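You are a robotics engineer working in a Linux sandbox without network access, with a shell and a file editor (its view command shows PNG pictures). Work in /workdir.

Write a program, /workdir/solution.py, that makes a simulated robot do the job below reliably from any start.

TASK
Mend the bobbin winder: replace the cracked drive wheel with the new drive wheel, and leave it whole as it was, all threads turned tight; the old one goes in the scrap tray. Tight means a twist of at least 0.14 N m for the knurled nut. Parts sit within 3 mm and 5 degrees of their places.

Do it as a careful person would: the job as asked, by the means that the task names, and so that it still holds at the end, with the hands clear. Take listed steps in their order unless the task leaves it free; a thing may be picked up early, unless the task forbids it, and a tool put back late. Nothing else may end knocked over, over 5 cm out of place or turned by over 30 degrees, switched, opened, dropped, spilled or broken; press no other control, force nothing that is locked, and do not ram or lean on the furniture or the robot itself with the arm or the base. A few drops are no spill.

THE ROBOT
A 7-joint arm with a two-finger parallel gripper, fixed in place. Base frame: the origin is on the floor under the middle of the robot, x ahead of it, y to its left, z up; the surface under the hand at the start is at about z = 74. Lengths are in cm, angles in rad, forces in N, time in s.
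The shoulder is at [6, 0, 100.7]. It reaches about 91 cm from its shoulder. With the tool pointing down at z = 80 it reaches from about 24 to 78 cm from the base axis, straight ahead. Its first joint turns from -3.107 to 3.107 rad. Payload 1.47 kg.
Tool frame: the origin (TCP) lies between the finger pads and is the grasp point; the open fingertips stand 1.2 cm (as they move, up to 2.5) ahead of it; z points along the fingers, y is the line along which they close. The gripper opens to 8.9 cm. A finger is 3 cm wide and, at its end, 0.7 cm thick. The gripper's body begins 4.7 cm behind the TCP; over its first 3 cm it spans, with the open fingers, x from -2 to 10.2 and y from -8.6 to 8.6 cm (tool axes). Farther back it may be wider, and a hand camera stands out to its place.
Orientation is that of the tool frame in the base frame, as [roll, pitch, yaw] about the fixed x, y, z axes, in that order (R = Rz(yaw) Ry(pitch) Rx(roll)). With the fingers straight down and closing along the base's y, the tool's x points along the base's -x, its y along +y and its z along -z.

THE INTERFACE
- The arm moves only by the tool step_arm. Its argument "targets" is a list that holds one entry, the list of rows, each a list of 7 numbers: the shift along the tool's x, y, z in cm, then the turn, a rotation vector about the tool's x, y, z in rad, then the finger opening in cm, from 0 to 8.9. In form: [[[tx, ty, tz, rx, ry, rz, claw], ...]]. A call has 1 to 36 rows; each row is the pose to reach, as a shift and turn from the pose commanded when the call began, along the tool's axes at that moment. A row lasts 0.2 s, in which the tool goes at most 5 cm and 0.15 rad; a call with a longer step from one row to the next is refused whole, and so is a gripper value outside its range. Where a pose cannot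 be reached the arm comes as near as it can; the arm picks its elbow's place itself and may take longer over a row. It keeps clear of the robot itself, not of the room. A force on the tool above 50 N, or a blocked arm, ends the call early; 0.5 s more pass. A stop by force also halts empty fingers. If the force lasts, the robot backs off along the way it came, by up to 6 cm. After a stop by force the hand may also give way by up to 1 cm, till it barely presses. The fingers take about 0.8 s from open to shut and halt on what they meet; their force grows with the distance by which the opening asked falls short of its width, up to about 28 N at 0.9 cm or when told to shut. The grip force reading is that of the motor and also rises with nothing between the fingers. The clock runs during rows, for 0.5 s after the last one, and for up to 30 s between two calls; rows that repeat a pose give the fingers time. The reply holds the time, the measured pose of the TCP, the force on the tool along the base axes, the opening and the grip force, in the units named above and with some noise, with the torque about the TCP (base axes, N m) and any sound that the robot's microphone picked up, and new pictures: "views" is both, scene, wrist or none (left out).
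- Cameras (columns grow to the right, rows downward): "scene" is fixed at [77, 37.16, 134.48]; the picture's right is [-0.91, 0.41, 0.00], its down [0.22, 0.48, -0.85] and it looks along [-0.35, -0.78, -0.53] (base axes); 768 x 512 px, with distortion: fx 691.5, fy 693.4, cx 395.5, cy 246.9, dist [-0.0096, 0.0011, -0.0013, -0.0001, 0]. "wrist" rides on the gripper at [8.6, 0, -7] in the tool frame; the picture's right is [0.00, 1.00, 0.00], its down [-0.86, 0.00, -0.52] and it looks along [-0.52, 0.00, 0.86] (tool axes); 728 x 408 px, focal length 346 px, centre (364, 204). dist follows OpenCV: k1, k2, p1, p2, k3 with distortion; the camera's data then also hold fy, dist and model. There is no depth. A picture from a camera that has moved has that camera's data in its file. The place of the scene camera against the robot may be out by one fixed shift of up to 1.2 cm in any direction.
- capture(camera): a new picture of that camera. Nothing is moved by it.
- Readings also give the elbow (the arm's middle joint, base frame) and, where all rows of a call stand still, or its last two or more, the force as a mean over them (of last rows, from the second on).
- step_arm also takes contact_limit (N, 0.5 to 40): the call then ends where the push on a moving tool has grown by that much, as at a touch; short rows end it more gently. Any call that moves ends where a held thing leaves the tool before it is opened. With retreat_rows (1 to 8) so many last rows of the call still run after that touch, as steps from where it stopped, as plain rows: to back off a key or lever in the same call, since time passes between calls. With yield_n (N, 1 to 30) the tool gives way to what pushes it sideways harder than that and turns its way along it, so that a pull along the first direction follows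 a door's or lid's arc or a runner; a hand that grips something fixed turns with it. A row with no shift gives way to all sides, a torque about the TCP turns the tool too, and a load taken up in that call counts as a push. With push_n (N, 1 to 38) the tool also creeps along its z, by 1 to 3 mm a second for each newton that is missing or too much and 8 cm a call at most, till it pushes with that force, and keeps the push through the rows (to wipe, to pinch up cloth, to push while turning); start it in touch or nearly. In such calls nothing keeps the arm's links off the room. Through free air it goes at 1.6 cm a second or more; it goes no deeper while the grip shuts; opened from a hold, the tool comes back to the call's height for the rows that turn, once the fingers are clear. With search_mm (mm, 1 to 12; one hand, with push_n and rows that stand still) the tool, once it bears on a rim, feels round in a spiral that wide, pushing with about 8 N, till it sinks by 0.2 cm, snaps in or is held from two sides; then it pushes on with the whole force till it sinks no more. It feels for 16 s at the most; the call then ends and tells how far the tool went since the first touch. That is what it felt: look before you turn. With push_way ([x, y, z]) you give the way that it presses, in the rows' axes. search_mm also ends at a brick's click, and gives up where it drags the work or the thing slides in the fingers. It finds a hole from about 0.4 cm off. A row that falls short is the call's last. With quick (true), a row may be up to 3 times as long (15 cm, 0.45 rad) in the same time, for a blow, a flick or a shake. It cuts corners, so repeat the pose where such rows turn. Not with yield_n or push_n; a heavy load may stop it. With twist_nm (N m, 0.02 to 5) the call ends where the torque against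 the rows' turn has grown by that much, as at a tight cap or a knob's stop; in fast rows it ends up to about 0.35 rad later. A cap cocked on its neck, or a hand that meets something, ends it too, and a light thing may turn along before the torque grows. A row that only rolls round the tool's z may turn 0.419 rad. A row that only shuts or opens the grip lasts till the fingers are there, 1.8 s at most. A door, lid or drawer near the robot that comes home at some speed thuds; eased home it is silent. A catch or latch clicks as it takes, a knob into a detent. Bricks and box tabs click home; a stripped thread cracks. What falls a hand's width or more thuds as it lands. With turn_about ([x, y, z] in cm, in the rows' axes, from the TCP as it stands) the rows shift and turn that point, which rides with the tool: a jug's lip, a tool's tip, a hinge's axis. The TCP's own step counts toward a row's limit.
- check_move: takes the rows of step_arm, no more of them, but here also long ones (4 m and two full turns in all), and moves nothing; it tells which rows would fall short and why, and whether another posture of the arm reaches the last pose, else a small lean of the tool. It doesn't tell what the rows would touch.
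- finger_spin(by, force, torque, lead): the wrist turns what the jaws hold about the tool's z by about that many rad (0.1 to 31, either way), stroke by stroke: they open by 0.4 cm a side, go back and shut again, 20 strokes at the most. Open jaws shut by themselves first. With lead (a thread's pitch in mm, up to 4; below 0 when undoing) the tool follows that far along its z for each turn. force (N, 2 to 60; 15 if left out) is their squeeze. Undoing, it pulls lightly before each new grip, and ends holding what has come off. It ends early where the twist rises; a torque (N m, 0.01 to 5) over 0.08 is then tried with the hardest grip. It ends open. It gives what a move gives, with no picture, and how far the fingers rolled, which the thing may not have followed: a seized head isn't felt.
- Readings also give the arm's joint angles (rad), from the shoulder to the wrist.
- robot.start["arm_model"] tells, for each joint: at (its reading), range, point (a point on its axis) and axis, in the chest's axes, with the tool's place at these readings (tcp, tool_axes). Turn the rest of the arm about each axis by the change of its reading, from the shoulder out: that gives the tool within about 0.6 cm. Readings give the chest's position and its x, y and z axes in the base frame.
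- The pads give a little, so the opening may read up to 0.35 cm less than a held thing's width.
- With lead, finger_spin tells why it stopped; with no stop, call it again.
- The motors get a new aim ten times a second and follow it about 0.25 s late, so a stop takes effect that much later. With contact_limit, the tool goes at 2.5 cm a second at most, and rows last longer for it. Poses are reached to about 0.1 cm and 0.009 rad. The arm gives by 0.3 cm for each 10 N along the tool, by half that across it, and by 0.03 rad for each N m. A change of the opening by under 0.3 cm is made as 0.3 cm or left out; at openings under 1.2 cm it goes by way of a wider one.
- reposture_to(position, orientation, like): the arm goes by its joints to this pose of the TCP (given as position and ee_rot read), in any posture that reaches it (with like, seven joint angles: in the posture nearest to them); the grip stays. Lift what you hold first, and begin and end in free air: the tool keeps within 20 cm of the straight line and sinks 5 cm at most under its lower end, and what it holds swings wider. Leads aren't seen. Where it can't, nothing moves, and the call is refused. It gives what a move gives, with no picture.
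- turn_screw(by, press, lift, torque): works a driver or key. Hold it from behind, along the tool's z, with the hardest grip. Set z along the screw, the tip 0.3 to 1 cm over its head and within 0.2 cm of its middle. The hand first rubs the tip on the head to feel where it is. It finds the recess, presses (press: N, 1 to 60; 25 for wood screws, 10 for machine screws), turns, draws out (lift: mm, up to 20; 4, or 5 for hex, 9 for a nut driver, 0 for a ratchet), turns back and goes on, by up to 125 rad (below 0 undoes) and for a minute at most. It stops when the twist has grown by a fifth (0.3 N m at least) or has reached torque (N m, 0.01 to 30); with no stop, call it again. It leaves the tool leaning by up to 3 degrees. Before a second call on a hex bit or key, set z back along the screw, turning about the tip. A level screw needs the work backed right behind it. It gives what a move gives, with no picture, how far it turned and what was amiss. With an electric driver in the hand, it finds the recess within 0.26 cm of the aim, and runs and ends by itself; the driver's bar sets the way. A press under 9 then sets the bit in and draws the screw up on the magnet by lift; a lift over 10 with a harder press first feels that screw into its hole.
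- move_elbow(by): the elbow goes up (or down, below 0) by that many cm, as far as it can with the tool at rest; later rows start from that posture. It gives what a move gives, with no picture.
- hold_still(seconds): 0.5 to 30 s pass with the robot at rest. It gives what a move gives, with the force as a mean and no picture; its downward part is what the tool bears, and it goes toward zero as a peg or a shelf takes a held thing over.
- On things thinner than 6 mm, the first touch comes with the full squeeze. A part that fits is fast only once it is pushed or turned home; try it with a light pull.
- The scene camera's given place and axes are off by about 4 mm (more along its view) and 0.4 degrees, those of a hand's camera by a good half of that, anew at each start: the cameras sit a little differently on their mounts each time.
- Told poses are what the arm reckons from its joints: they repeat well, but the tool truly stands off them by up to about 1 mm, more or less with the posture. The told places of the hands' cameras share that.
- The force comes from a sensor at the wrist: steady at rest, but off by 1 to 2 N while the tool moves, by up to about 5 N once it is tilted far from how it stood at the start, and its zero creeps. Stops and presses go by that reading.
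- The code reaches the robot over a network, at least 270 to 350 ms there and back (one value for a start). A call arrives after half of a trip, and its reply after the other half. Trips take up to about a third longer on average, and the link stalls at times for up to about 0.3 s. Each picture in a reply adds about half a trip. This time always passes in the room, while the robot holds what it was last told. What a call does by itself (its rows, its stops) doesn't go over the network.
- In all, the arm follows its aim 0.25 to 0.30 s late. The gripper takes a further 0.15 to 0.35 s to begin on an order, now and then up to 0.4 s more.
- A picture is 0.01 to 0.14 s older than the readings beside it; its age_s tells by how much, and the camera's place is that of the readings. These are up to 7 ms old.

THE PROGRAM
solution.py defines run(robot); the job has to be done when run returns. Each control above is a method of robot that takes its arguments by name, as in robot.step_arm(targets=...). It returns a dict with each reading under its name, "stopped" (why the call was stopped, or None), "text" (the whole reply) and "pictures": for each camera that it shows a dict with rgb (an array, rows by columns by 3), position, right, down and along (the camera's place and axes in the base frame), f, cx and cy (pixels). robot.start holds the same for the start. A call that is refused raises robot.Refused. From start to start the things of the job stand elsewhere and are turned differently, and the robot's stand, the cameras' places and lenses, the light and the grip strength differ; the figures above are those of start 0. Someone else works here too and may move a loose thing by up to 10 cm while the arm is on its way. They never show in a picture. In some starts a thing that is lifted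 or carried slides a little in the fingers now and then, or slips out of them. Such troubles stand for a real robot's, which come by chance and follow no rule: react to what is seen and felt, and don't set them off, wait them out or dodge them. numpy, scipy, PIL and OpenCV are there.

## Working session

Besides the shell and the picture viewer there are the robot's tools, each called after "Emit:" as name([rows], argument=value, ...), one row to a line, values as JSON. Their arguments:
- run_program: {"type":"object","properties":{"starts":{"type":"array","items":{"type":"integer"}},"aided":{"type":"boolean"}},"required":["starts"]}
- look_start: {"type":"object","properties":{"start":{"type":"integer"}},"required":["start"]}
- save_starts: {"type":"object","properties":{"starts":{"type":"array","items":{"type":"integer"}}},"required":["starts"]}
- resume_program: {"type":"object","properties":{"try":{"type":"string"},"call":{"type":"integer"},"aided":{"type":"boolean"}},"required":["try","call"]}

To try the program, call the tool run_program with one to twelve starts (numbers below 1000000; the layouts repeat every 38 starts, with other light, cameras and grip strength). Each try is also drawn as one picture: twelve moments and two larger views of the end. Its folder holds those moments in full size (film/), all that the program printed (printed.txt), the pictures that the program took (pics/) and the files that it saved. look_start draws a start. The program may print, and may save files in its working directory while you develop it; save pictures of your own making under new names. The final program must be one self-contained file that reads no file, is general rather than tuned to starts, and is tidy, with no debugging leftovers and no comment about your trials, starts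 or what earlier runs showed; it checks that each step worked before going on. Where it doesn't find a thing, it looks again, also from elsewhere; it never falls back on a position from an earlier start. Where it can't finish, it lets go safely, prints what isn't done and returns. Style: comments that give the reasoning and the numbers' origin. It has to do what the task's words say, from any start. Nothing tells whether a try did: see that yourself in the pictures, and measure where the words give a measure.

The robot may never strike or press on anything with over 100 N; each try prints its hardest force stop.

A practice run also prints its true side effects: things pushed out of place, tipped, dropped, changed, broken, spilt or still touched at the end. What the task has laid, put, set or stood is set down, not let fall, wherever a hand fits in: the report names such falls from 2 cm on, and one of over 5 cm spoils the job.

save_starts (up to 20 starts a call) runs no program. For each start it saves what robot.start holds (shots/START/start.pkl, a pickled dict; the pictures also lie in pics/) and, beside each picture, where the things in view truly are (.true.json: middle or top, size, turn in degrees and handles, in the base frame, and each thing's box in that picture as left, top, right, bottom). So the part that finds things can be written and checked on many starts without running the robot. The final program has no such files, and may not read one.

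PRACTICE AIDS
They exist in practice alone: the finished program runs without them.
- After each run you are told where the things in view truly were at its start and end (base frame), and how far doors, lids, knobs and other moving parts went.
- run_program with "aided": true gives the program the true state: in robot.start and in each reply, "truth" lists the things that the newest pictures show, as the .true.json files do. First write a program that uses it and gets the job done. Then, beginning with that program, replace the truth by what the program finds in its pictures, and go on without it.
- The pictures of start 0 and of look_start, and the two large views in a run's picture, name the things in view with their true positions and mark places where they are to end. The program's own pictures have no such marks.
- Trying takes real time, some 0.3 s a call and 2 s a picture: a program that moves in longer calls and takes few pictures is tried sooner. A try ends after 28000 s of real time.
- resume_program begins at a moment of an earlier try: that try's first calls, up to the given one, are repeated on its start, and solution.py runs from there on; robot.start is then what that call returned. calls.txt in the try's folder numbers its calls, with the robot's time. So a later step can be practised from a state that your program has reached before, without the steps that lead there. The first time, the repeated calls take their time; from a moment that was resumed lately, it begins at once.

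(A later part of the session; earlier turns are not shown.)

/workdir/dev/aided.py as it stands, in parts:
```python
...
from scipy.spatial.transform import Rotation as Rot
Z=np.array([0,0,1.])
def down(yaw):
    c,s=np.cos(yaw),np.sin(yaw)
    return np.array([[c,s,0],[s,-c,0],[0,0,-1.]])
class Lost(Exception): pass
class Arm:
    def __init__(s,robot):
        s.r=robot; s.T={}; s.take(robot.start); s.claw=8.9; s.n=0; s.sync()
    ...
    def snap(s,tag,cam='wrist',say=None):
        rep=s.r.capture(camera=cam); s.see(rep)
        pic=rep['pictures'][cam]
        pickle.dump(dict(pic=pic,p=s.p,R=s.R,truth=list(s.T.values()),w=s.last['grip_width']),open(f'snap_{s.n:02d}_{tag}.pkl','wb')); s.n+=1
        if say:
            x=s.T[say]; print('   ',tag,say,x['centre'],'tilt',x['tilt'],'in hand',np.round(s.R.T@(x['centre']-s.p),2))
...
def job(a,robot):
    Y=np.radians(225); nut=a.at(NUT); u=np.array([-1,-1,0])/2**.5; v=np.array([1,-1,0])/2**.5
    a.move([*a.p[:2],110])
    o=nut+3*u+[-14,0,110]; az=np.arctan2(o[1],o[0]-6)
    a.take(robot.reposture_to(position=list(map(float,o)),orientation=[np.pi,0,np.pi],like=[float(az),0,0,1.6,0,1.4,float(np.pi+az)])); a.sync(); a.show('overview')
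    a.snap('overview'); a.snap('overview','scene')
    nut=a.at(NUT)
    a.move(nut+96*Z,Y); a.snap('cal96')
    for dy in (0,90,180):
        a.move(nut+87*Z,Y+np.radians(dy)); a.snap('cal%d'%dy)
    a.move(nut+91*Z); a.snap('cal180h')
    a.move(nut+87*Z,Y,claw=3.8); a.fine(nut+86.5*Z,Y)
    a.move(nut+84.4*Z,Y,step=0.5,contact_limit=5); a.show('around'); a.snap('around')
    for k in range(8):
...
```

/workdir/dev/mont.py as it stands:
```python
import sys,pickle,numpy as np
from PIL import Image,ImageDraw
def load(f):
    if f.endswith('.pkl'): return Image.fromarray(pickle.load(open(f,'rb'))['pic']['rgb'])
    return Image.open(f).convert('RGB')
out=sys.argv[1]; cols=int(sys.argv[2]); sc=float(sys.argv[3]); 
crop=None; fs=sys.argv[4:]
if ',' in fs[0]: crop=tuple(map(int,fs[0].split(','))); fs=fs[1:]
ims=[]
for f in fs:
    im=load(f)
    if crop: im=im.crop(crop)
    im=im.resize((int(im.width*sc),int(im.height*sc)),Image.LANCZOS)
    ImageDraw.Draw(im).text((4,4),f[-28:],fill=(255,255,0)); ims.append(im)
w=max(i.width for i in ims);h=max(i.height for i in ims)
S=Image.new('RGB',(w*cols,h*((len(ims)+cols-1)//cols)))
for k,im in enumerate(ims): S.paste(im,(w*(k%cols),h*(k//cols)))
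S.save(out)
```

View /tmp/a.png

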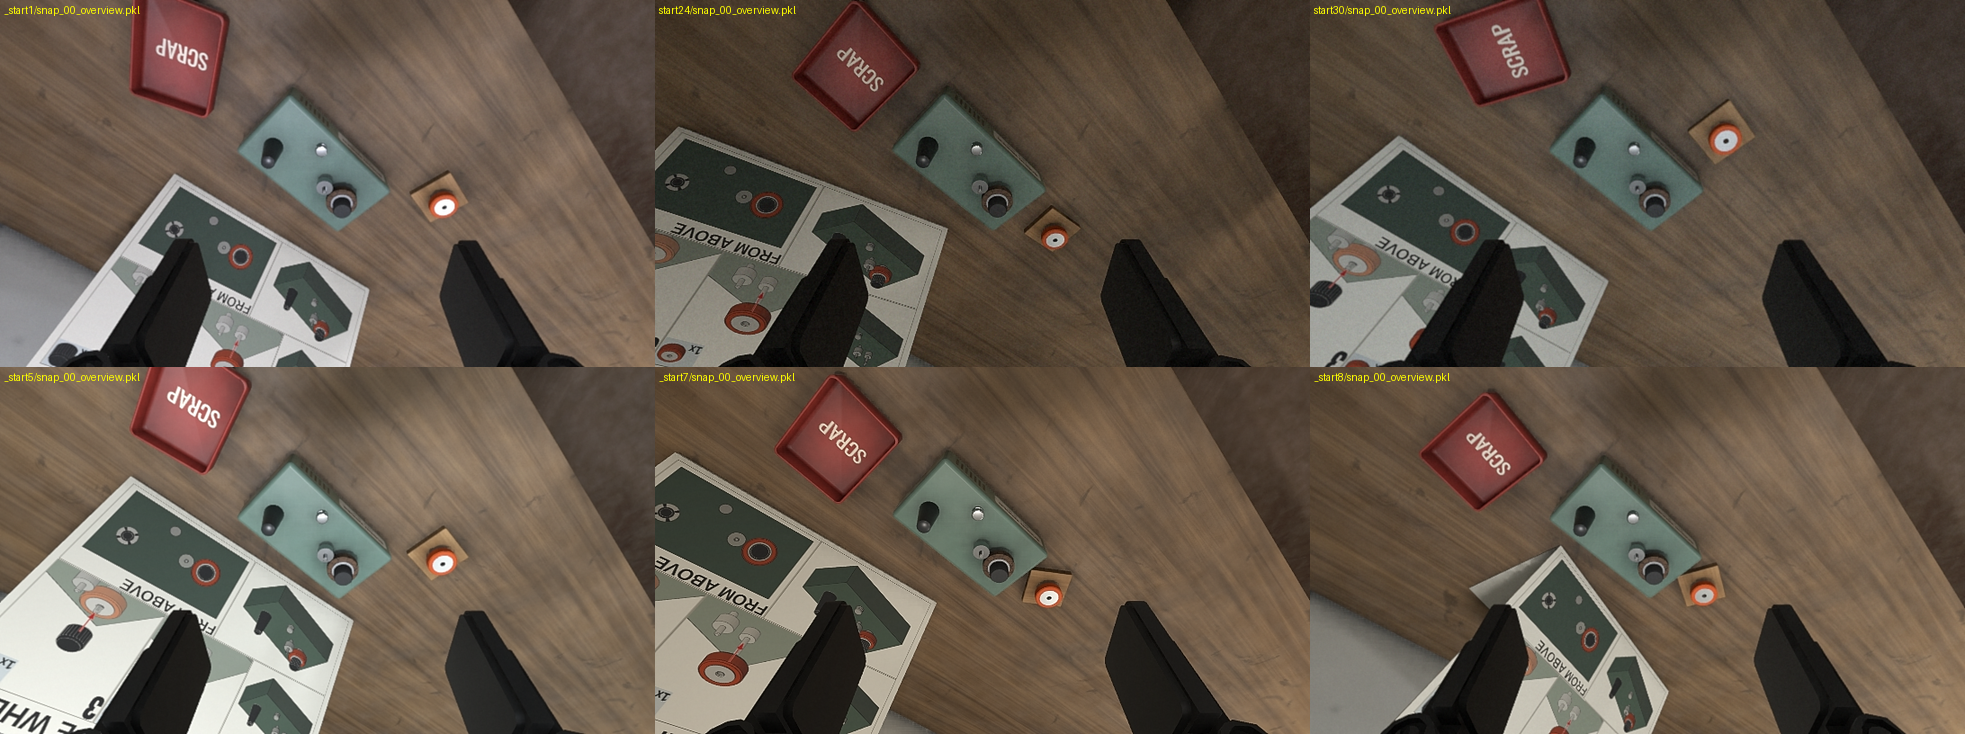

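```bash
cd /workdir; python3 - <<'E'
s=open('dev/aided.py').read()
s=s.replace("Z=np.array([0,0,1.])\n","Z=np.array([0,0,1.])\nimport builtins\ndef print(*a):\n    t=' '.join(map(str,a)); open('log.txt','a').write(t+'\\n')\n    if 'LOST' in t or 'MOVED' in t: builtins.print(t)\n",1)
s=s.replace("    a.snap('overview'); a.snap('overview','scene')","    a.snap('overview'); a.snap('overview','scene'); print({k:v.get('centre') for k,v in a.T.items()})")
open('dev/aided.py','w').write(s)
E
cp dev/aided.py solution.py
```

```text
(no output)
```

Emit:
run_program(starts=[40,42,47,50,54,55,56,58,72,74], aided=true)

```text
start 40: the program ran to its end; ended at 493 s after 108 calls; force stops 0; side effects: none; picture: runs/010_start40/film.png
truly, at the start (base frame, cm): new drive wheel middle [51.7, -18.2, 76.8], turned -50.0 degrees; knurled nut middle [53.4, -32.2, 82.5], turned -135.0 degrees; cracked drive wheel middle [53.4, -32.2, 80.9], turned -135.0 degrees; winder scrap top [35.4, -53.2, 74.4], turned -141.0 degrees; scrap tray middle [35.4, -53.2, 75.5], turned -141.0 degrees
truly, at the end (base frame, cm): new drive wheel middle [53.4, -32.2, 80.9], turned -49.0 degrees; knurled nut middle [53.4, -32.1, 82.5], turned 48.0 degrees; cracked drive wheel middle [35.5, -53.3, 75.1], turned -139.0 degrees; winder scrap top [35.4, -53.2, 74.4], turned -141.0 degrees; bobbin winder middle [49.9, -35.7, 79.0], turned -135.0 degrees; peg block middle [51.6, -18.1, 75.3], turned -140.0 degrees; leaflet middle [67.8, -45.3, 87.3], turned -136.0 degrees; scrap tray middle [35.4, -53.2, 75.5], turned -141.0 degrees

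start 42: the program ran to its end; ended at 479 s after 107 calls; force stops 0; side effects: none; picture: runs/010_start42/film.png
truly, at the start (base frame, cm): new drive wheel middle [45.5, -15.5, 76.8], turned -70.0 degrees; knurled nut middle [53.4, -25.1, 82.5], turned -135.0 degrees; cracked drive wheel middle [53.4, -25.1, 80.9], turned -135.0 degrees; winder scrap top [41.5, -49.0, 74.4], turned -105.0 degrees; peg block middle [45.5, -15.5, 75.3], turned -160.0 degrees; bobbin winder middle [49.9, -28.6, 79.0], turned -135.0 degrees; leaflet middle [73.3, -36.2, 87.3], turned -138.0 degrees
truly, at the end (base frame, cm): new drive wheel middle [53.4, -25.1, 80.9], turned -70.0 degrees; knurled nut middle [53.4, -25.1, 82.5], turned 47.0 degrees; cracked drive wheel middle [41.6, -49.0, 75.1], turned -139.0 degrees; winder scrap top [41.5, -49.0, 74.4], turned -105.0 degrees; bobbin winder middle [49.9, -28.6, 79.0], turned -135.0 degrees; peg block middle [45.5, -15.5, 75.3], turned -160.0 degrees; leaflet middle [73.3, -36.2, 87.3], turned -138.0 degrees; scrap tray middle [41.5, -49.0, 75.5], turned -105.0 degrees

start 47: the program ran to its end; ended at 229 s after 41 calls; force stops 0; side effects: none; picture: runs/010_start47/film.png
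truly, at the start (base frame, cm): new drive wheel middle [52.5, -31.4, 76.8], turned -51.0 degrees; knurled nut middle [60.5, -39.2, 82.5], turned -135.0 degrees; cracked drive wheel middle [60.5, -39.2, 80.9], turned -135.0 degrees; winder scrap top [42.6, -58.1, 74.4], turned -137.0 degrees; scrap tray middle [42.6, -58.1, 75.5], turned -137.0 degrees; bobbin winder middle [56.9, -42.8, 79.0], turned -135.0 degrees; peg block middle [52.5, -31.4, 75.3], turned -141.0 degrees
truly, at the end (base frame, cm): new drive wheel middle [52.5, -31.4, 76.8], turned -51.0 degrees; knurled nut middle [40.9, -45.3, 74.9], turned 91.0 degrees; cracked drive wheel middle [60.5, -39.2, 80.9], turned -135.0 degrees; winder scrap top [42.6, -58.1, 74.4], turned -137.0 degrees; peg block middle [52.5, -31.4, 75.3], turned -141.0 degrees; bobbin winder middle [56.9, -42.8, 79.0], turned -135.0 degrees; scrap tray middle [42.6, -58.1, 75.5], turned -137.0 degrees; leaflet middle [67.8, -69.9, 87.3], turned -156.0 degrees
LOST stopped in row 4: the held thing left the tool; the commanded pose is now the measured one

start 50: the program ran to its end; ended at 492 s after 108 calls; force stops 0; side effects: none; picture: runs/010_start50/film.png
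truly, at the start (base frame, cm): new drive wheel middle [67.6, -20.4, 76.8], turned -66.0 degrees; knurled nut middle [64.0, -35.7, 82.5], turned -135.0 degrees; cracked drive wheel middle [64.0, -35.7, 80.9], turned -135.0 degrees; winder scrap top [41.0, -49.7, 74.4], turned -154.0 degrees
truly, at the end (base frame, cm): new drive wheel middle [64.0, -35.6, 80.9], turned -66.0 degrees; knurled nut middle [64.0, -35.6, 82.5], turned 48.0 degrees; cracked drive wheel middle [41.1, -49.8, 75.1], turned -135.0 degrees; winder scrap top [41.0, -49.7, 74.4], turned -154.0 degrees; bobbin winder middle [60.5, -39.2, 79.0], turned -135.0 degrees; peg block middle [67.6, -20.4, 75.3], turned -156.0 degrees; leaflet middle [83.1, -53.5, 87.3], turned -141.0 degrees; scrap tray middle [41.0, -49.7, 75.5], turned -154.0 degrees

start 54: the program ran to its end; ended at 488 s after 105 calls; force stops 0; side effects: none; picture: runs/010_start54/film.png
truly, at the start (base frame, cm): new drive wheel middle [66.3, -29.8, 76.8], turned -35.0 degrees; knurled nut middle [60.5, -39.2, 82.5], turned -135.0 degrees; cracked drive wheel middle [60.5, -39.2, 80.9], turned -135.0 degrees; winder scrap top [41.3, -52.5, 74.4], turned -133.0 degrees
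truly, at the end (base frame, cm): new drive wheel middle [60.5, -39.2, 80.9], turned -35.0 degrees; knurled nut middle [60.5, -39.2, 82.5], turned 48.0 degrees; cracked drive wheel middle [41.4, -52.7, 75.1], turned -135.0 degrees; winder scrap top [41.3, -52.5, 74.4], turned -133.0 degrees; bobbin winder middle [57.0, -42.8, 79.0], turned -135.0 degrees; peg block middle [66.3, -29.8, 75.3], turned -125.0 degrees; leaflet middle [68.0, -64.6, 87.3], turned -122.0 degrees; scrap tray middle [41.3, -52.5, 75.5], turned -133.0 degrees

start 55: the program ran to its end; ended at 485 s after 110 calls; force stops 0; side effects: none; picture: runs/010_start55/film.png
truly, at the start (base frame, cm): new drive wheel middle [48.3, -33.1, 76.8], turned -68.0 degrees; knurled nut middle [56.9, -42.8, 82.5], turned -135.0 degrees; cracked drive wheel middle [56.9, -42.8, 80.9], turned -135.0 degrees; winder scrap top [37.5, -56.2, 74.4], turned -143.0 degrees; scrap tray middle [37.5, -56.2, 75.5], turned -143.0 degrees; peg block middle [48.3, -33.1, 75.3], turned -158.0 degrees; bobbin winder middle [53.4, -46.3, 79.0], turned -135.0 degrees
truly, at the end (base frame, cm): new drive wheel middle [56.9, -42.8, 80.9], turned -67.0 degrees; knurled nut middle [56.9, -42.7, 82.5], turned 46.0 degrees; bobbin winder middle [53.4, -46.3, 79.0], turned -135.0 degrees; peg block middle [48.3, -33.1, 75.3], turned -158.0 degrees; leaflet middle [77.4, -52.6, 87.3], turned -126.0 degrees; scrap tray middle [37.5, -56.2, 75.5], turned -143.0 degrees

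start 56: the program ran to its end; ended at 478 s after 107 calls; force stops 0; side effects: none; picture: runs/010_start56/film.png
truly, at the start (base frame, cm): new drive wheel middle [48.8, -14.4, 76.8], turned -46.0 degrees; knurled nut middle [49.9, -28.6, 82.5], turned -135.0 degrees; cracked drive wheel middle [49.9, -28.6, 80.9], turned -135.0 degrees; winder scrap top [29.3, -43.4, 74.4], turned -153.0 degrees; bobbin winder middle [46.3, -32.2, 79.0], turned -135.0 degrees; scrap tray middle [29.3, -43.4, 75.5], turned -153.0 degrees; peg block middle [48.8, -14.4, 75.3], turned -136.0 degrees
truly, at the end (base frame, cm): new drive wheel middle [49.9, -28.6, 80.9], turned -46.0 degrees; knurled nut middle [49.9, -28.6, 82.5], turned 47.0 degrees; cracked drive wheel middle [29.1, -43.3, 75.1], turned -125.0 degrees; winder scrap top [29.3, -43.4, 74.4], turned -153.0 degrees; bobbin winder middle [46.3, -32.1, 79.0], turned -135.0 degrees; peg block middle [48.8, -14.4, 75.3], turned -136.0 degrees; scrap tray middle [29.3, -43.4, 75.5], turned -153.0 degrees; leaflet middle [58.5, -57.9, 87.3], turned -129.0 degrees

start 58: the program ran to its end; ended at 475 s after 106 calls; force stops 0; side effects: none; picture: runs/010_start58/film.png
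truly, at the start (base frame, cm): new drive wheel middle [68.0, -29.3, 76.8], turned -7.0 degrees; knurled nut middle [56.9, -35.7, 82.5], turned -135.0 degrees; cracked drive wheel middle [56.9, -35.7, 80.9], turned -135.0 degrees
truly, at the end (base frame, cm): new drive wheel middle [56.9, -35.6, 80.9], turned -7.0 degrees; knurled nut middle [56.9, -35.7, 82.5], turned 47.0 degrees; cracked drive wheel middle [34.1, -50.0, 75.1], turned -140.0 degrees; winder scrap top [34.1, -50.1, 74.4], turned -163.0 degrees; bobbin winder middle [53.4, -39.2, 79.0], turned -135.0 degrees; peg block middle [68.0, -29.3, 75.3], turned -97.0 degrees; scrap tray middle [34.1, -50.1, 75.5], turned -163.0 degrees; leaflet middle [68.1, -67.1, 87.3], turned -122.0 degrees

start 72: the program ran to its end; ended at 486 s after 110 calls; force stops 0; side effects: none; picture: runs/010_start72/film.png
truly, at the start (base frame, cm): new drive wheel middle [72.0, -27.3, 76.8], turned -29.0 degrees; knurled nut middle [60.5, -32.1, 82.5], turned -135.0 degrees; cracked drive wheel middle [60.5, -32.1, 80.9], turned -135.0 degrees; winder scrap top [42.6, -48.4, 74.4], turned -152.0 degrees; bobbin winder middle [56.9, -35.7, 79.0], turned -135.0 degrees; scrap tray middle [42.6, -48.4, 75.5], turned -152.0 degrees
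truly, at the end (base frame, cm): new drive wheel middle [60.4, -32.1, 80.9], turned -29.0 degrees; knurled nut middle [60.4, -32.1, 82.5], turned 48.0 degrees; cracked drive wheel middle [42.5, -48.5, 75.1], turned -135.0 degrees; winder scrap top [42.6, -48.4, 74.4], turned -152.0 degrees; bobbin winder middle [56.9, -35.6, 79.0], turned -135.0 degrees; peg block middle [72.1, -27.4, 75.3], turned -119.0 degrees; scrap tray middle [42.6, -48.4, 75.5], turned -152.0 degrees; leaflet middle [73.9, -57.4, 87.3], turned -114.0 degrees

start 74: the program ran to its end; ended at 225 s after 40 calls; force stops 0; side effects: none; picture: runs/010_start74/film.png
truly, at the start (base frame, cm): new drive wheel middle [65.6, -24.9, 76.8], turned -54.0 degrees; knurled nut middle [56.9, -35.7, 82.5], turned -135.0 degrees; cracked drive wheel middle [56.9, -35.7, 80.9], turned -135.0 degrees; winder scrap top [34.4, -51.8, 74.4], turned -127.0 degrees; scrap tray middle [34.4, -51.8, 75.5], turned -127.0 degrees; bobbin winder middle [53.4, -39.2, 79.0], turned -135.0 degrees
truly, at the end (base frame, cm): new drive wheel middle [65.6, -24.9, 76.8], turned -54.0 degrees; knurled nut middle [50.0, -24.3, 74.9], turned 53.0 degrees; cracked drive wheel middle [56.9, -35.7, 80.9], turned -135.0 degrees; bobbin winder middle [53.4, -39.2, 79.0], turned -135.0 degrees; scrap tray middle [34.4, -51.8, 75.5], turned -127.0 degrees; peg block middle [65.6, -24.9, 75.3], turned -144.0 degrees; leaflet middle [62.7, -64.6, 87.3], turned -138.0 degrees
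LOST stopped in row 4: the held thing left the tool; the commanded pose is now the measured one
```

```bash
cd /workdir; for s in 47 74; do tail -n 9 runs/010_start$s/log.txt | cut -c1-260 | grep -v "^{"; tail -n 14 runs/010_start$s/calls.txt | tr '\n' ';'; echo; done; for d in runs/009_* runs/010_*; do f=$d/log.txt; [ -f $f ] || f=$d/printed.txt; echo $d $(grep -E "^    (nut_off|nut_over|nut_low|old_grip|old_up|old_tray|new_grip|new_up|new_over|new_856|nut_grip|nut_over2) " $f | sed -E 's/.*tilt ([0-9]+) in hand \[ *([-0-9.e]+) +([-0-9.e]+) +([-0-9.e]+) *\]/\4\/\1/') $(grep -c search $f); done; python3 dev/mont.py /tmp/a.png 3 0.8 runs/010_start47/snap_*lost[02]* runs/010_start47/snap_1[1]*lost_s* runs/010_start74/snap_*lost[02]* runs/010_start74/snap_1[1]*lost_s*
```

```text
## undo 161.3 [60.43, -39.28, 84.93] [-3.141, 0.012, 2.363] F [0.2, 0.2, 0.2] T [-0.04, 0.02, -0.01] w 3.78 J [-0.86  0.85  0.38  1.18 -0.31  1.15 -2.84] None -12.392
   !! 207.8 ['stopped: it has come off its thread and is still held'] it has come off its thread and is still held [ 60.4 -39.3  85.6] 2.5
## undo 207.8 [60.38, -39.28, 85.65] [3.135, 0.012, 2.367] F [-0.1, 0.3, -0.3] T [-0.04, -0.03, -0.01] w 2.5 J [-0.85  0.84  0.37  1.18 -0.29  1.16 -2.85] it has come off its thread and is still  -9.425
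    nut_off knurled nut [60.5, -39.3, 86.8] tilt 1 in hand [-0.05  0.01  1.87]
    nut_over knurled nut [60.6, -39.2, 86.6] tilt 1 in hand [-0.05 -0.04  1.91]
   !! 219.8 [] stopped in row 4: the held thing left the tool; the commanded pose is now the measured one [ 45.6 -35.7  78.8] 0.0
LOST stopped in row 4: the held thing left the tool; the commanded pose is now the measured one
[('knurled nut', [40.9, -45.3, 74.9], 0), ('cracked drive wheel', [60.5, -39.2, 80.9], 0), ('new drive wheel', [52.5, -31.4, 76.8], 0)]
28 209.9 s step_arm;29 210.2 s capture;30 214.2 s step_arm;31 215.3 s step_arm;32 215.7 s capture;33 218.2 s step_arm;34 219.8 s step_arm;35 220.2 s capture;36 224.3 s hold_still;37 224.7 s capture;38 225.3 s capture;39 227.8 s step_arm;40 228.2 s capture;41 228.8 s capture;
## undo 159.4 [56.98, -35.78, 85.09] [-3.142, -0.009, 2.534] F [-0.3, -0.1, 0.2] T [0.01, -0.03, -0.01] w 3.79 J [-0.92  0.68  0.41  1.48 -0.29  1.06 -2.98] None -12.566
   !! 204.6 ['stopped: it has come off its thread and is still held'] it has come off its thread and is still held [ 57.  -35.8  85.8] 2.48
## undo 204.6 [56.96, -35.75, 85.79] [-3.136, -0.001, 2.361] F [-0.2, -0.3, -0.4] T [0.05, -0.03, 0.0] w 2.48 J [-0.87  0.65  0.35  1.48 -0.25  1.05 -2.83] it has come off its thread and is still  -9.25
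    nut_off knurled nut [56.9, -35.7, 86.7] tilt 1 in hand [ 0.08 -0.01  2.08]
    nut_over knurled nut [56.8, -35.7, 86.4] tilt 1 in hand [0.09 0.   2.1 ]
   !! 216.0 [] stopped in row 4: the held thing left the tool; the commanded pose is now the measured one [ 42.  -32.2  80. ] 0.0
LOST stopped in row 4: the held thing left the tool; the commanded pose is now the measured one
[('knurled nut', [50.0, -24.3, 74.9], 0), ('cracked drive wheel', [56.9, -35.7, 80.9], 0), ('new drive wheel', [65.6, -24.9, 76.8], 0)]
27 206.6 s step_arm;28 207.0 s capture;29 210.8 s step_arm;30 211.9 s step_arm;31 212.2 s capture;32 214.4 s step_arm;33 216.0 s step_arm;34 216.3 s capture;35 220.3 s hold_still;36 220.7 s capture;37 221.2 s capture;38 223.6 s step_arm;39 224.0 s capture;40 224.5 s capture;
runs/009_start1 1.9/1 1.78/1 1.78/1 1.77/0 1.7/0 1.73/0 1.72/1 1.78/0 1.77/0 1.75/0 1.96/0 1.94/0 1
runs/009_start24 1.76/1 1.73/1 1.83/0 1.67/0 1.62/0 1.74/0 1.67/1 1.62/1 1.67/1 1.63/1 1.91/0 1.87/0 1
runs/009_start30 2.08/1 2.04/1 2.13/1 1.77/1 1.72/1 1.8/1 1.75/0 1.79/0 1.71/0 1.76/0 1.9/0 1.89/0 0
runs/009_start5 1.99/0 1.78/0 1.82/0 1.69/1 1.65/1 1.65/1 1.77/1 1.72/1 1.75/1 1.77/1 1.94/0 1.92/0 0
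runs/009_start7 2.05/1 2.09/1 2.72/0 1.68/0 1.59/0 1.66/0 1.79/1 1.74/1 1.77/1 1.72/1 1.94/0 1.9/0 0
runs/009_start8 1.99/1 2.01/1 2./1 1.66/1 1.64/1 1.65/1 1.64/1 1.6/1 1.73/1 1.65/1 1.94/0 1.99/0 0
runs/010_start40 1.88/2 1.82/2 1.9/1 1.74/0 1.59/0 1.63/1 1.63/0 1.65/0 1.56/0 1.67/1 2./0 1.97/0 1
runs/010_start42 1.97/1 1.93/1 1.98/1 1.7/0 1.58/0 1.71/0 1.73/0 1.7/0 1.7/0 1.75/0 1.95/0 1.79/0 0
runs/010_start47 1.87/1 1.91/1 0
runs/010_start50 2.19/0 2.14/1 2.19/1 1.71/0 1.66/0 1.71/0 1.62/0 1.66/0 1.67/1 1.61/0 1.91/0 1.99/0 0
runs/010_start54 1.9/1 1.88/1 1.93/1 1.73/0 1.66/0 1.69/0 1.69/1 1.63/1 1.67/1 1.72/1 1.93/0 1.92/0 0
runs/010_start55 2./1 2./1 2.04/1 1.74/1 1.72/1 1.76/1 1.61/0 1.62/0 1.56/0 1.58/0 1.91/0 1.92/0 1
runs/010_start56 2./1 1.97/1 2.09/0 1.69/1 1.66/1 1.65/1 1.73/0 1.76/0 1.73/0 1.74/0 1.96/0 1.96/0 1
runs/010_start58 1.9/1 1.68/1 1.75/1 1.69/0 1.56/0 1.68/0 1.68/0 1.66/0 1.63/0 1.66/0 1.96/0 1.97/0 0
runs/010_start72 2.02/1 2.01/1 1.99/1 1.72/1 1.67/1 1.76/1 1.71/1 1.66/1 1.65/1 1.75/1 1.99/0 2./0 1
runs/010_start74 2.08/1 2.1/1 0Traceback (most recent call last):
  File "/workdir/dev/mont.py", line 11, in <module>
    im=load(f)
  File "/workdir/dev/mont.py", line 5, in load
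    return Image.open(f).convert('RGB')
           ~~~~~~~~~~^^^
    fp = builtins.open(filename, "rb")
FileNotFoundError: [Errno 2] No such file or directory: 'runs/010_start47/snap_1[1]*lost_s*'
```

View /tmp/a.png

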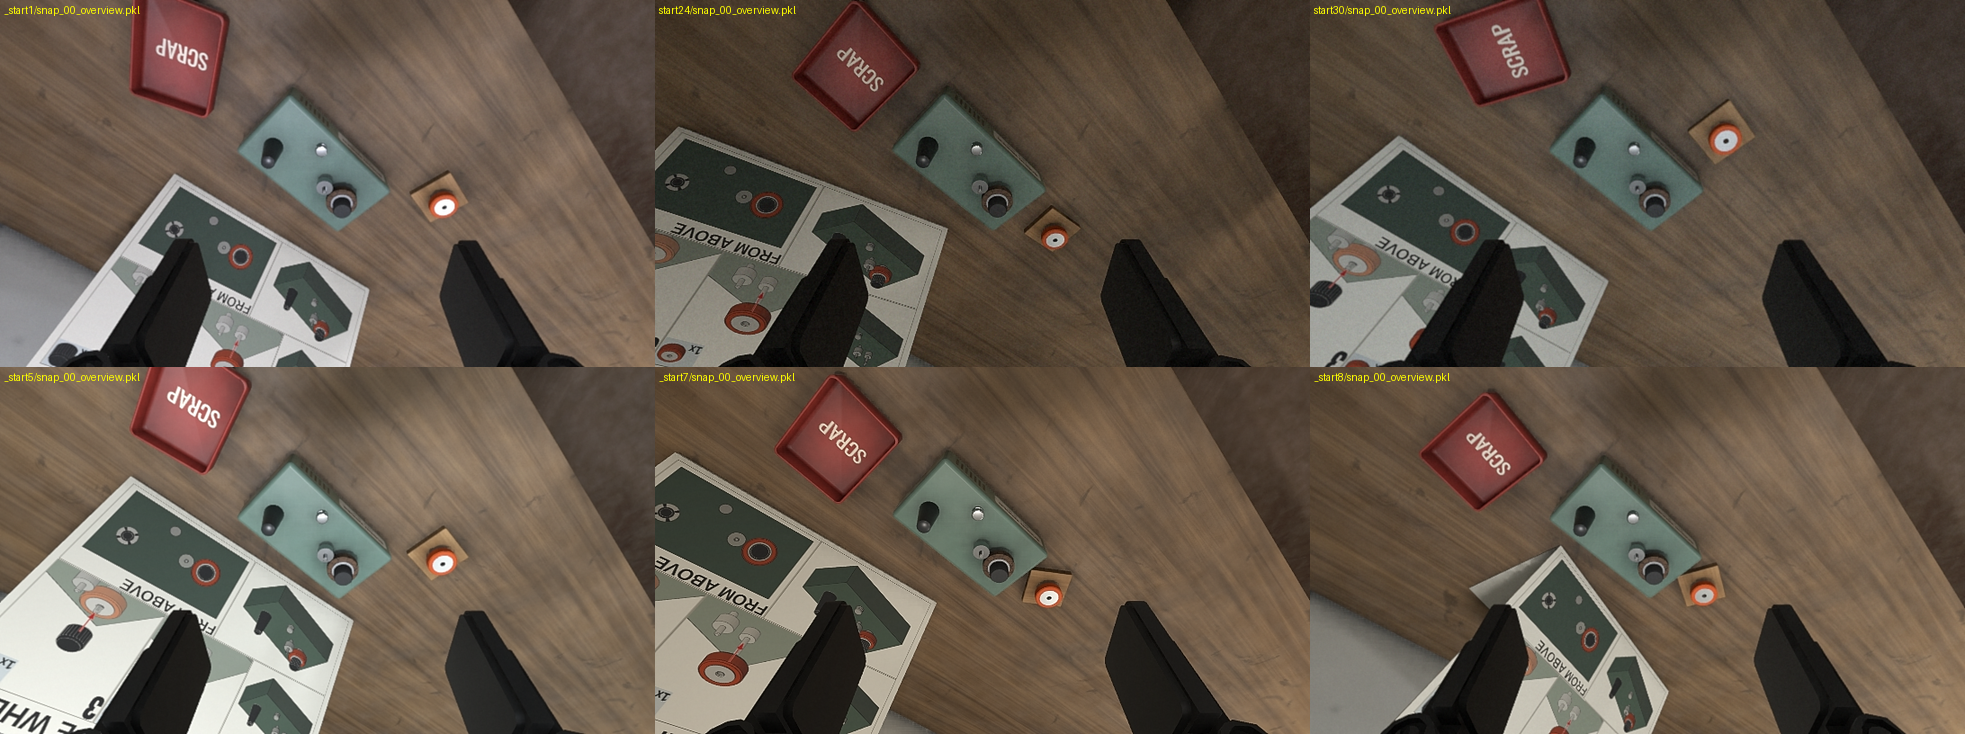

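```bash
cd /workdir; python3 dev/mont.py /tmp/a.png 3 0.7 runs/010_start47/snap_*lost[02]* $(ls runs/010_start47/snap_*lost_s* | tail -1) runs/010_start74/snap_*lost[02]* $(ls runs/010_start74/snap_*lost_s* | tail -1); python3 - <<'E'
import pickle,glob
for s in (47,74):
    for f in sorted(glob.glob(f'runs/010_start{s}/snap_*lost*')):
        d=pickle.load(open(f,'rb')); print(f[-22:],[(t['centre'],t['tilt'],t['yaw']) for t in d['truth'] if 'nut' in t['name']])
E
```

```text
rt47/snap_10_lost0.pkl [([40.9, -45.3, 74.9], 0, 91.0)]
rt47/snap_11_lost1.pkl [([40.9, -45.3, 74.9], 0, 91.0)]
t47/snap_12_lost_s.pkl [([40.9, -45.3, 74.9], 0, 91.0)]
rt47/snap_13_lost2.pkl [([40.9, -45.3, 74.9], 0, 91.0)]
t47/snap_14_lost_s.pkl [([40.9, -45.3, 74.9], 0, 91.0)]
rt74/snap_10_lost0.pkl [([50.0, -24.3, 74.9], 0, 53.0)]
rt74/snap_11_lost1.pkl [([50.0, -24.3, 74.9], 0, 53.0)]
t74/snap_12_lost_s.pkl [([50.0, -24.3, 74.9], 0, 53.0)]
rt74/snap_13_lost2.pkl [([50.0, -24.3, 74.9], 0, 53.0)]
t74/snap_14_lost_s.pkl [([50.0, -24.3, 74.9], 0, 53.0)]
```

View /tmp/a.png

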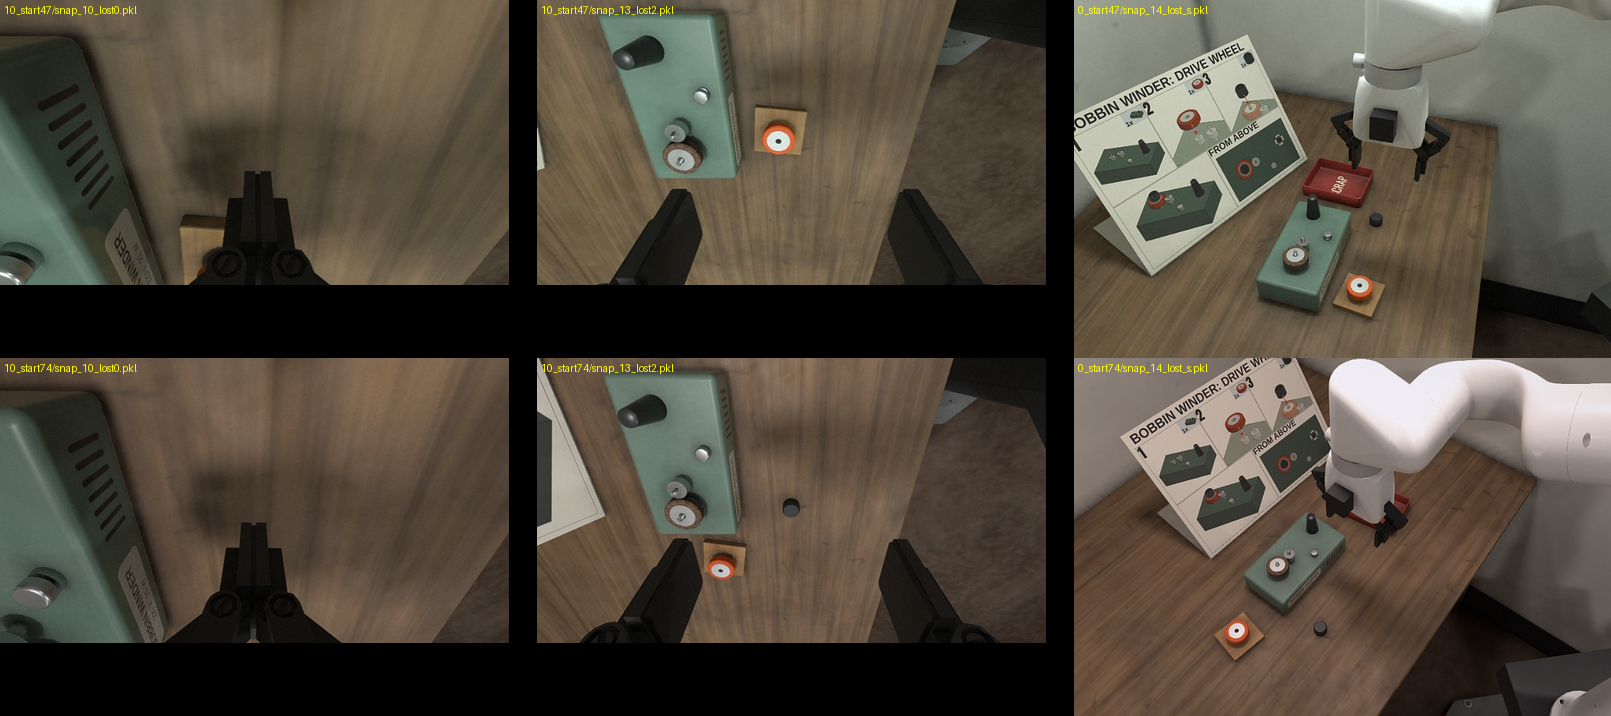

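```bash
cd /workdir; L=""; for t in cal0 cal180 nut80 nut_over2 stud86 new_over; do for s in 009_start1 009_start24 009_start30 009_start7 010_start50 010_start54 010_start56 010_start72; do L="$L $(ls runs/$s/snap_*_$t.pkl)"; done; done; python3 dev/mont.py /tmp/a.png 8 1.1 255,110,475,350 $L
```

```text
(no output)
```

View /tmp/a.png

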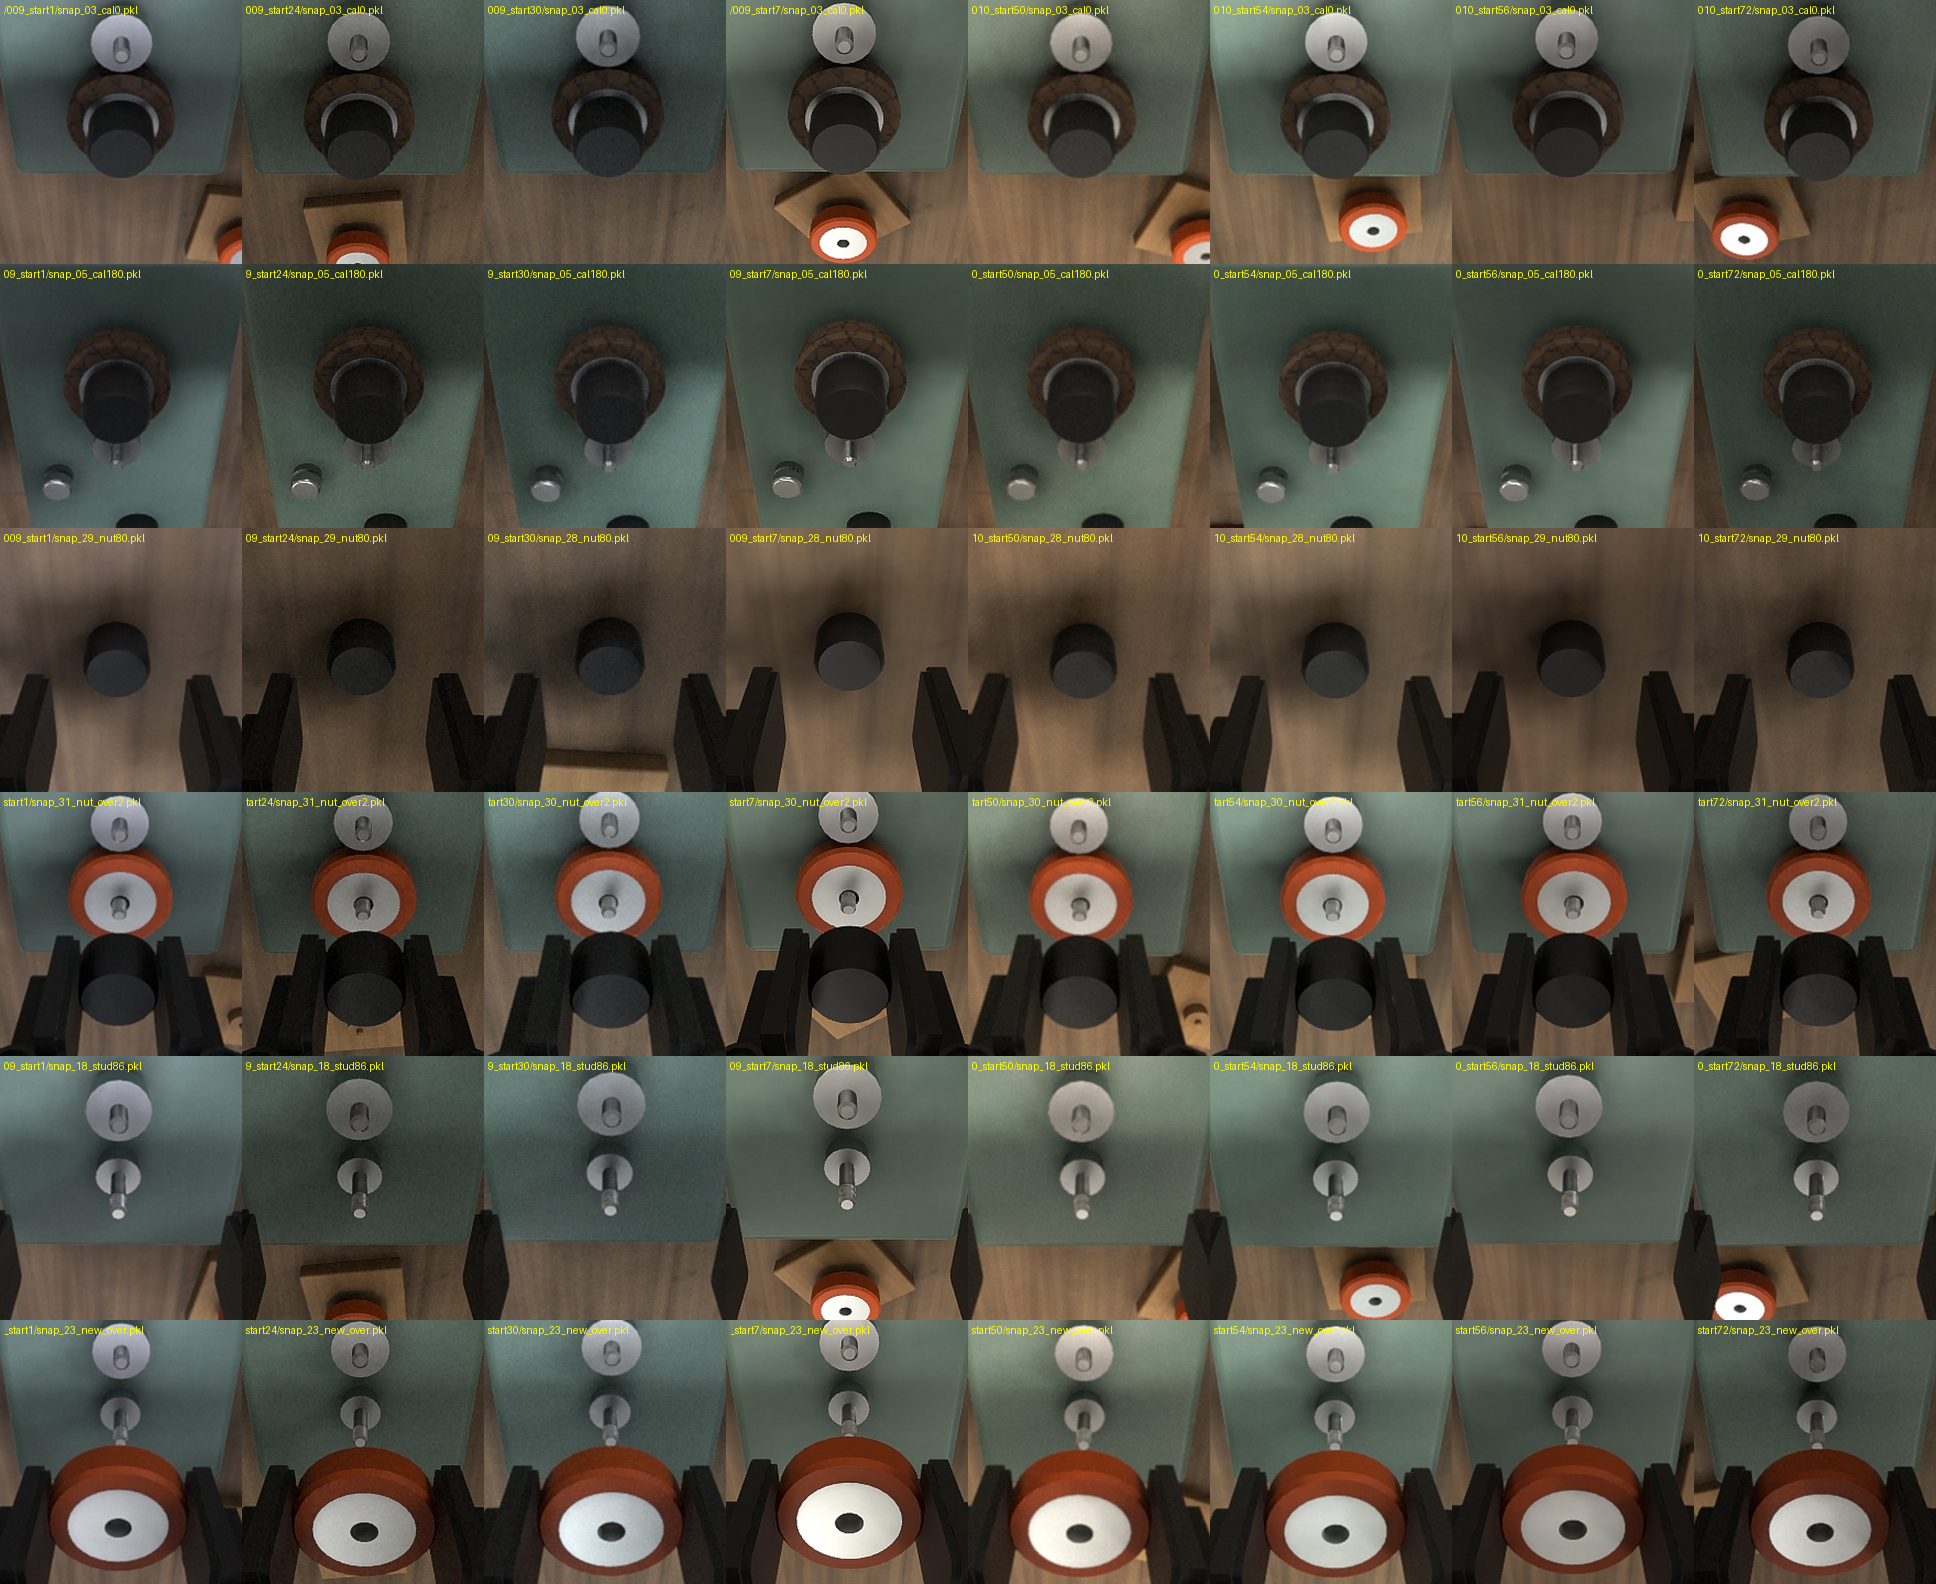

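```bash
cd /workdir; cat > dev/vis0.py <<'E'
import numpy as np, cv2, pickle, glob
from scipy.spatial.transform import Rotation as Rot
from scipy.optimize import least_squares
from scipy.ndimage import map_coordinates
class View:
    def __init__(s,pic):
        s.rgb=pic['rgb']; A=np.array([pic['right'],pic['down'],pic['along']],float).T
        U,_,V=np.linalg.svd(A); s.A0=U@V; s.p0=np.array(pic['position'],float); s.f=pic['f']; s.c=np.array([pic['cx'],pic['cy']])
        s.img=cv2.GaussianBlur(np.sqrt(s.rgb.astype(np.float32)+4),(0,0),0.8); s.fix(np.zeros(6))
    def fix(s,k):
        s.p=s.p0+s.A0@k[:3]; s.A=s.A0@Rot.from_rotvec(k[3:6]).as_matrix()
    def px(s,P):
        q=(P-s.p)@s.A; return q[...,:2]/q[...,2:]*s.f+s.c
    def plane(s,uv,z):
        d=np.concatenate([(np.asarray(uv,float)-s.c)/s.f,np.ones(np.shape(uv)[:-1]+(1,))],-1)@s.A.T
        return s.p+d*((z-s.p[2])/d[...,2:])
def load(run,tag):
    d=pickle.load(open(sorted(glob.glob(f'{run}/snap_*_{tag}.pkl'))[0],'rb')); v=View(d['pic']); v.d=d; v.T={t['name']:t for t in d['truth']}; return v
E
cat > dev/m1.py <<'E'
import sys; sys.path.insert(0,'dev')
from vis0 import *
from PIL import Image
def circ(c,r,z,n=80):
    a=np.linspace(0,2*np.pi,n); return np.c_[c[0]+r*np.cos(a),c[1]+r*np.sin(a),np.full(n,z)]
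def tri(obs):
    A=[];b=[]
    for v,uv in obs:
        d=v.plane(np.array(uv),0.)-v.p; d/=np.linalg.norm(d); M=np.eye(3)-np.outer(d,d); A.append(M); b.append(M@v.p)
    return np.linalg.lstsq(np.vstack(A),np.concatenate(b),rcond=None)[0]
run='runs/010_start54'
u=np.array([-1,-1,0])/2**.5; w=np.array([1,-1,0])/2**.5
ims=[]
for tag in ('cal0','cal90','stud86','new82'):
    v=load(run,tag); n=np.array(v.T['knurled nut']['centre']) if 'cal' in tag else np.array([60.5,-39.2,0])
    im=cv2.resize(np.clip(255*(v.rgb/255.)**0.6,0,255).astype(np.uint8),None,fx=4,fy=4,interpolation=cv2.INTER_CUBIC)
    C=[]
    if 'cal' in tag: C=[circ(n,1.25,83.4),circ(n,1.25,81.6),circ(n,1.5,81.6),circ(n,2.2,81.4),circ(n+3.4*u,1.2,81.3)]
    if 'stud' in tag: C=[circ(n,0.9,80.2),circ(n,0.25,82.5),circ(n+3.4*u,1.2,81.3),circ(n+3.4*u,.25,82.5)]
    if 'new' in tag: n=np.array(v.T['new drive wheel']['centre']); C=[circ(n,1.5,77.5),circ(n,.4,77.5),circ(n,2.2,77.3),circ(n,2.2,76.3)]
    for c in C:
        for q in v.px(c): cv2.circle(im,tuple(int(x) for x in (q+.5)*4),1,(0,255,255),-1)
    ims.append(im[400:1250,1050:1850])
Image.fromarray(np.vstack([np.hstack(ims[:2]),np.hstack(ims[2:])])).save('/tmp/a.png')
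E
python3 dev/m1.py
```

```text
(no output)
```

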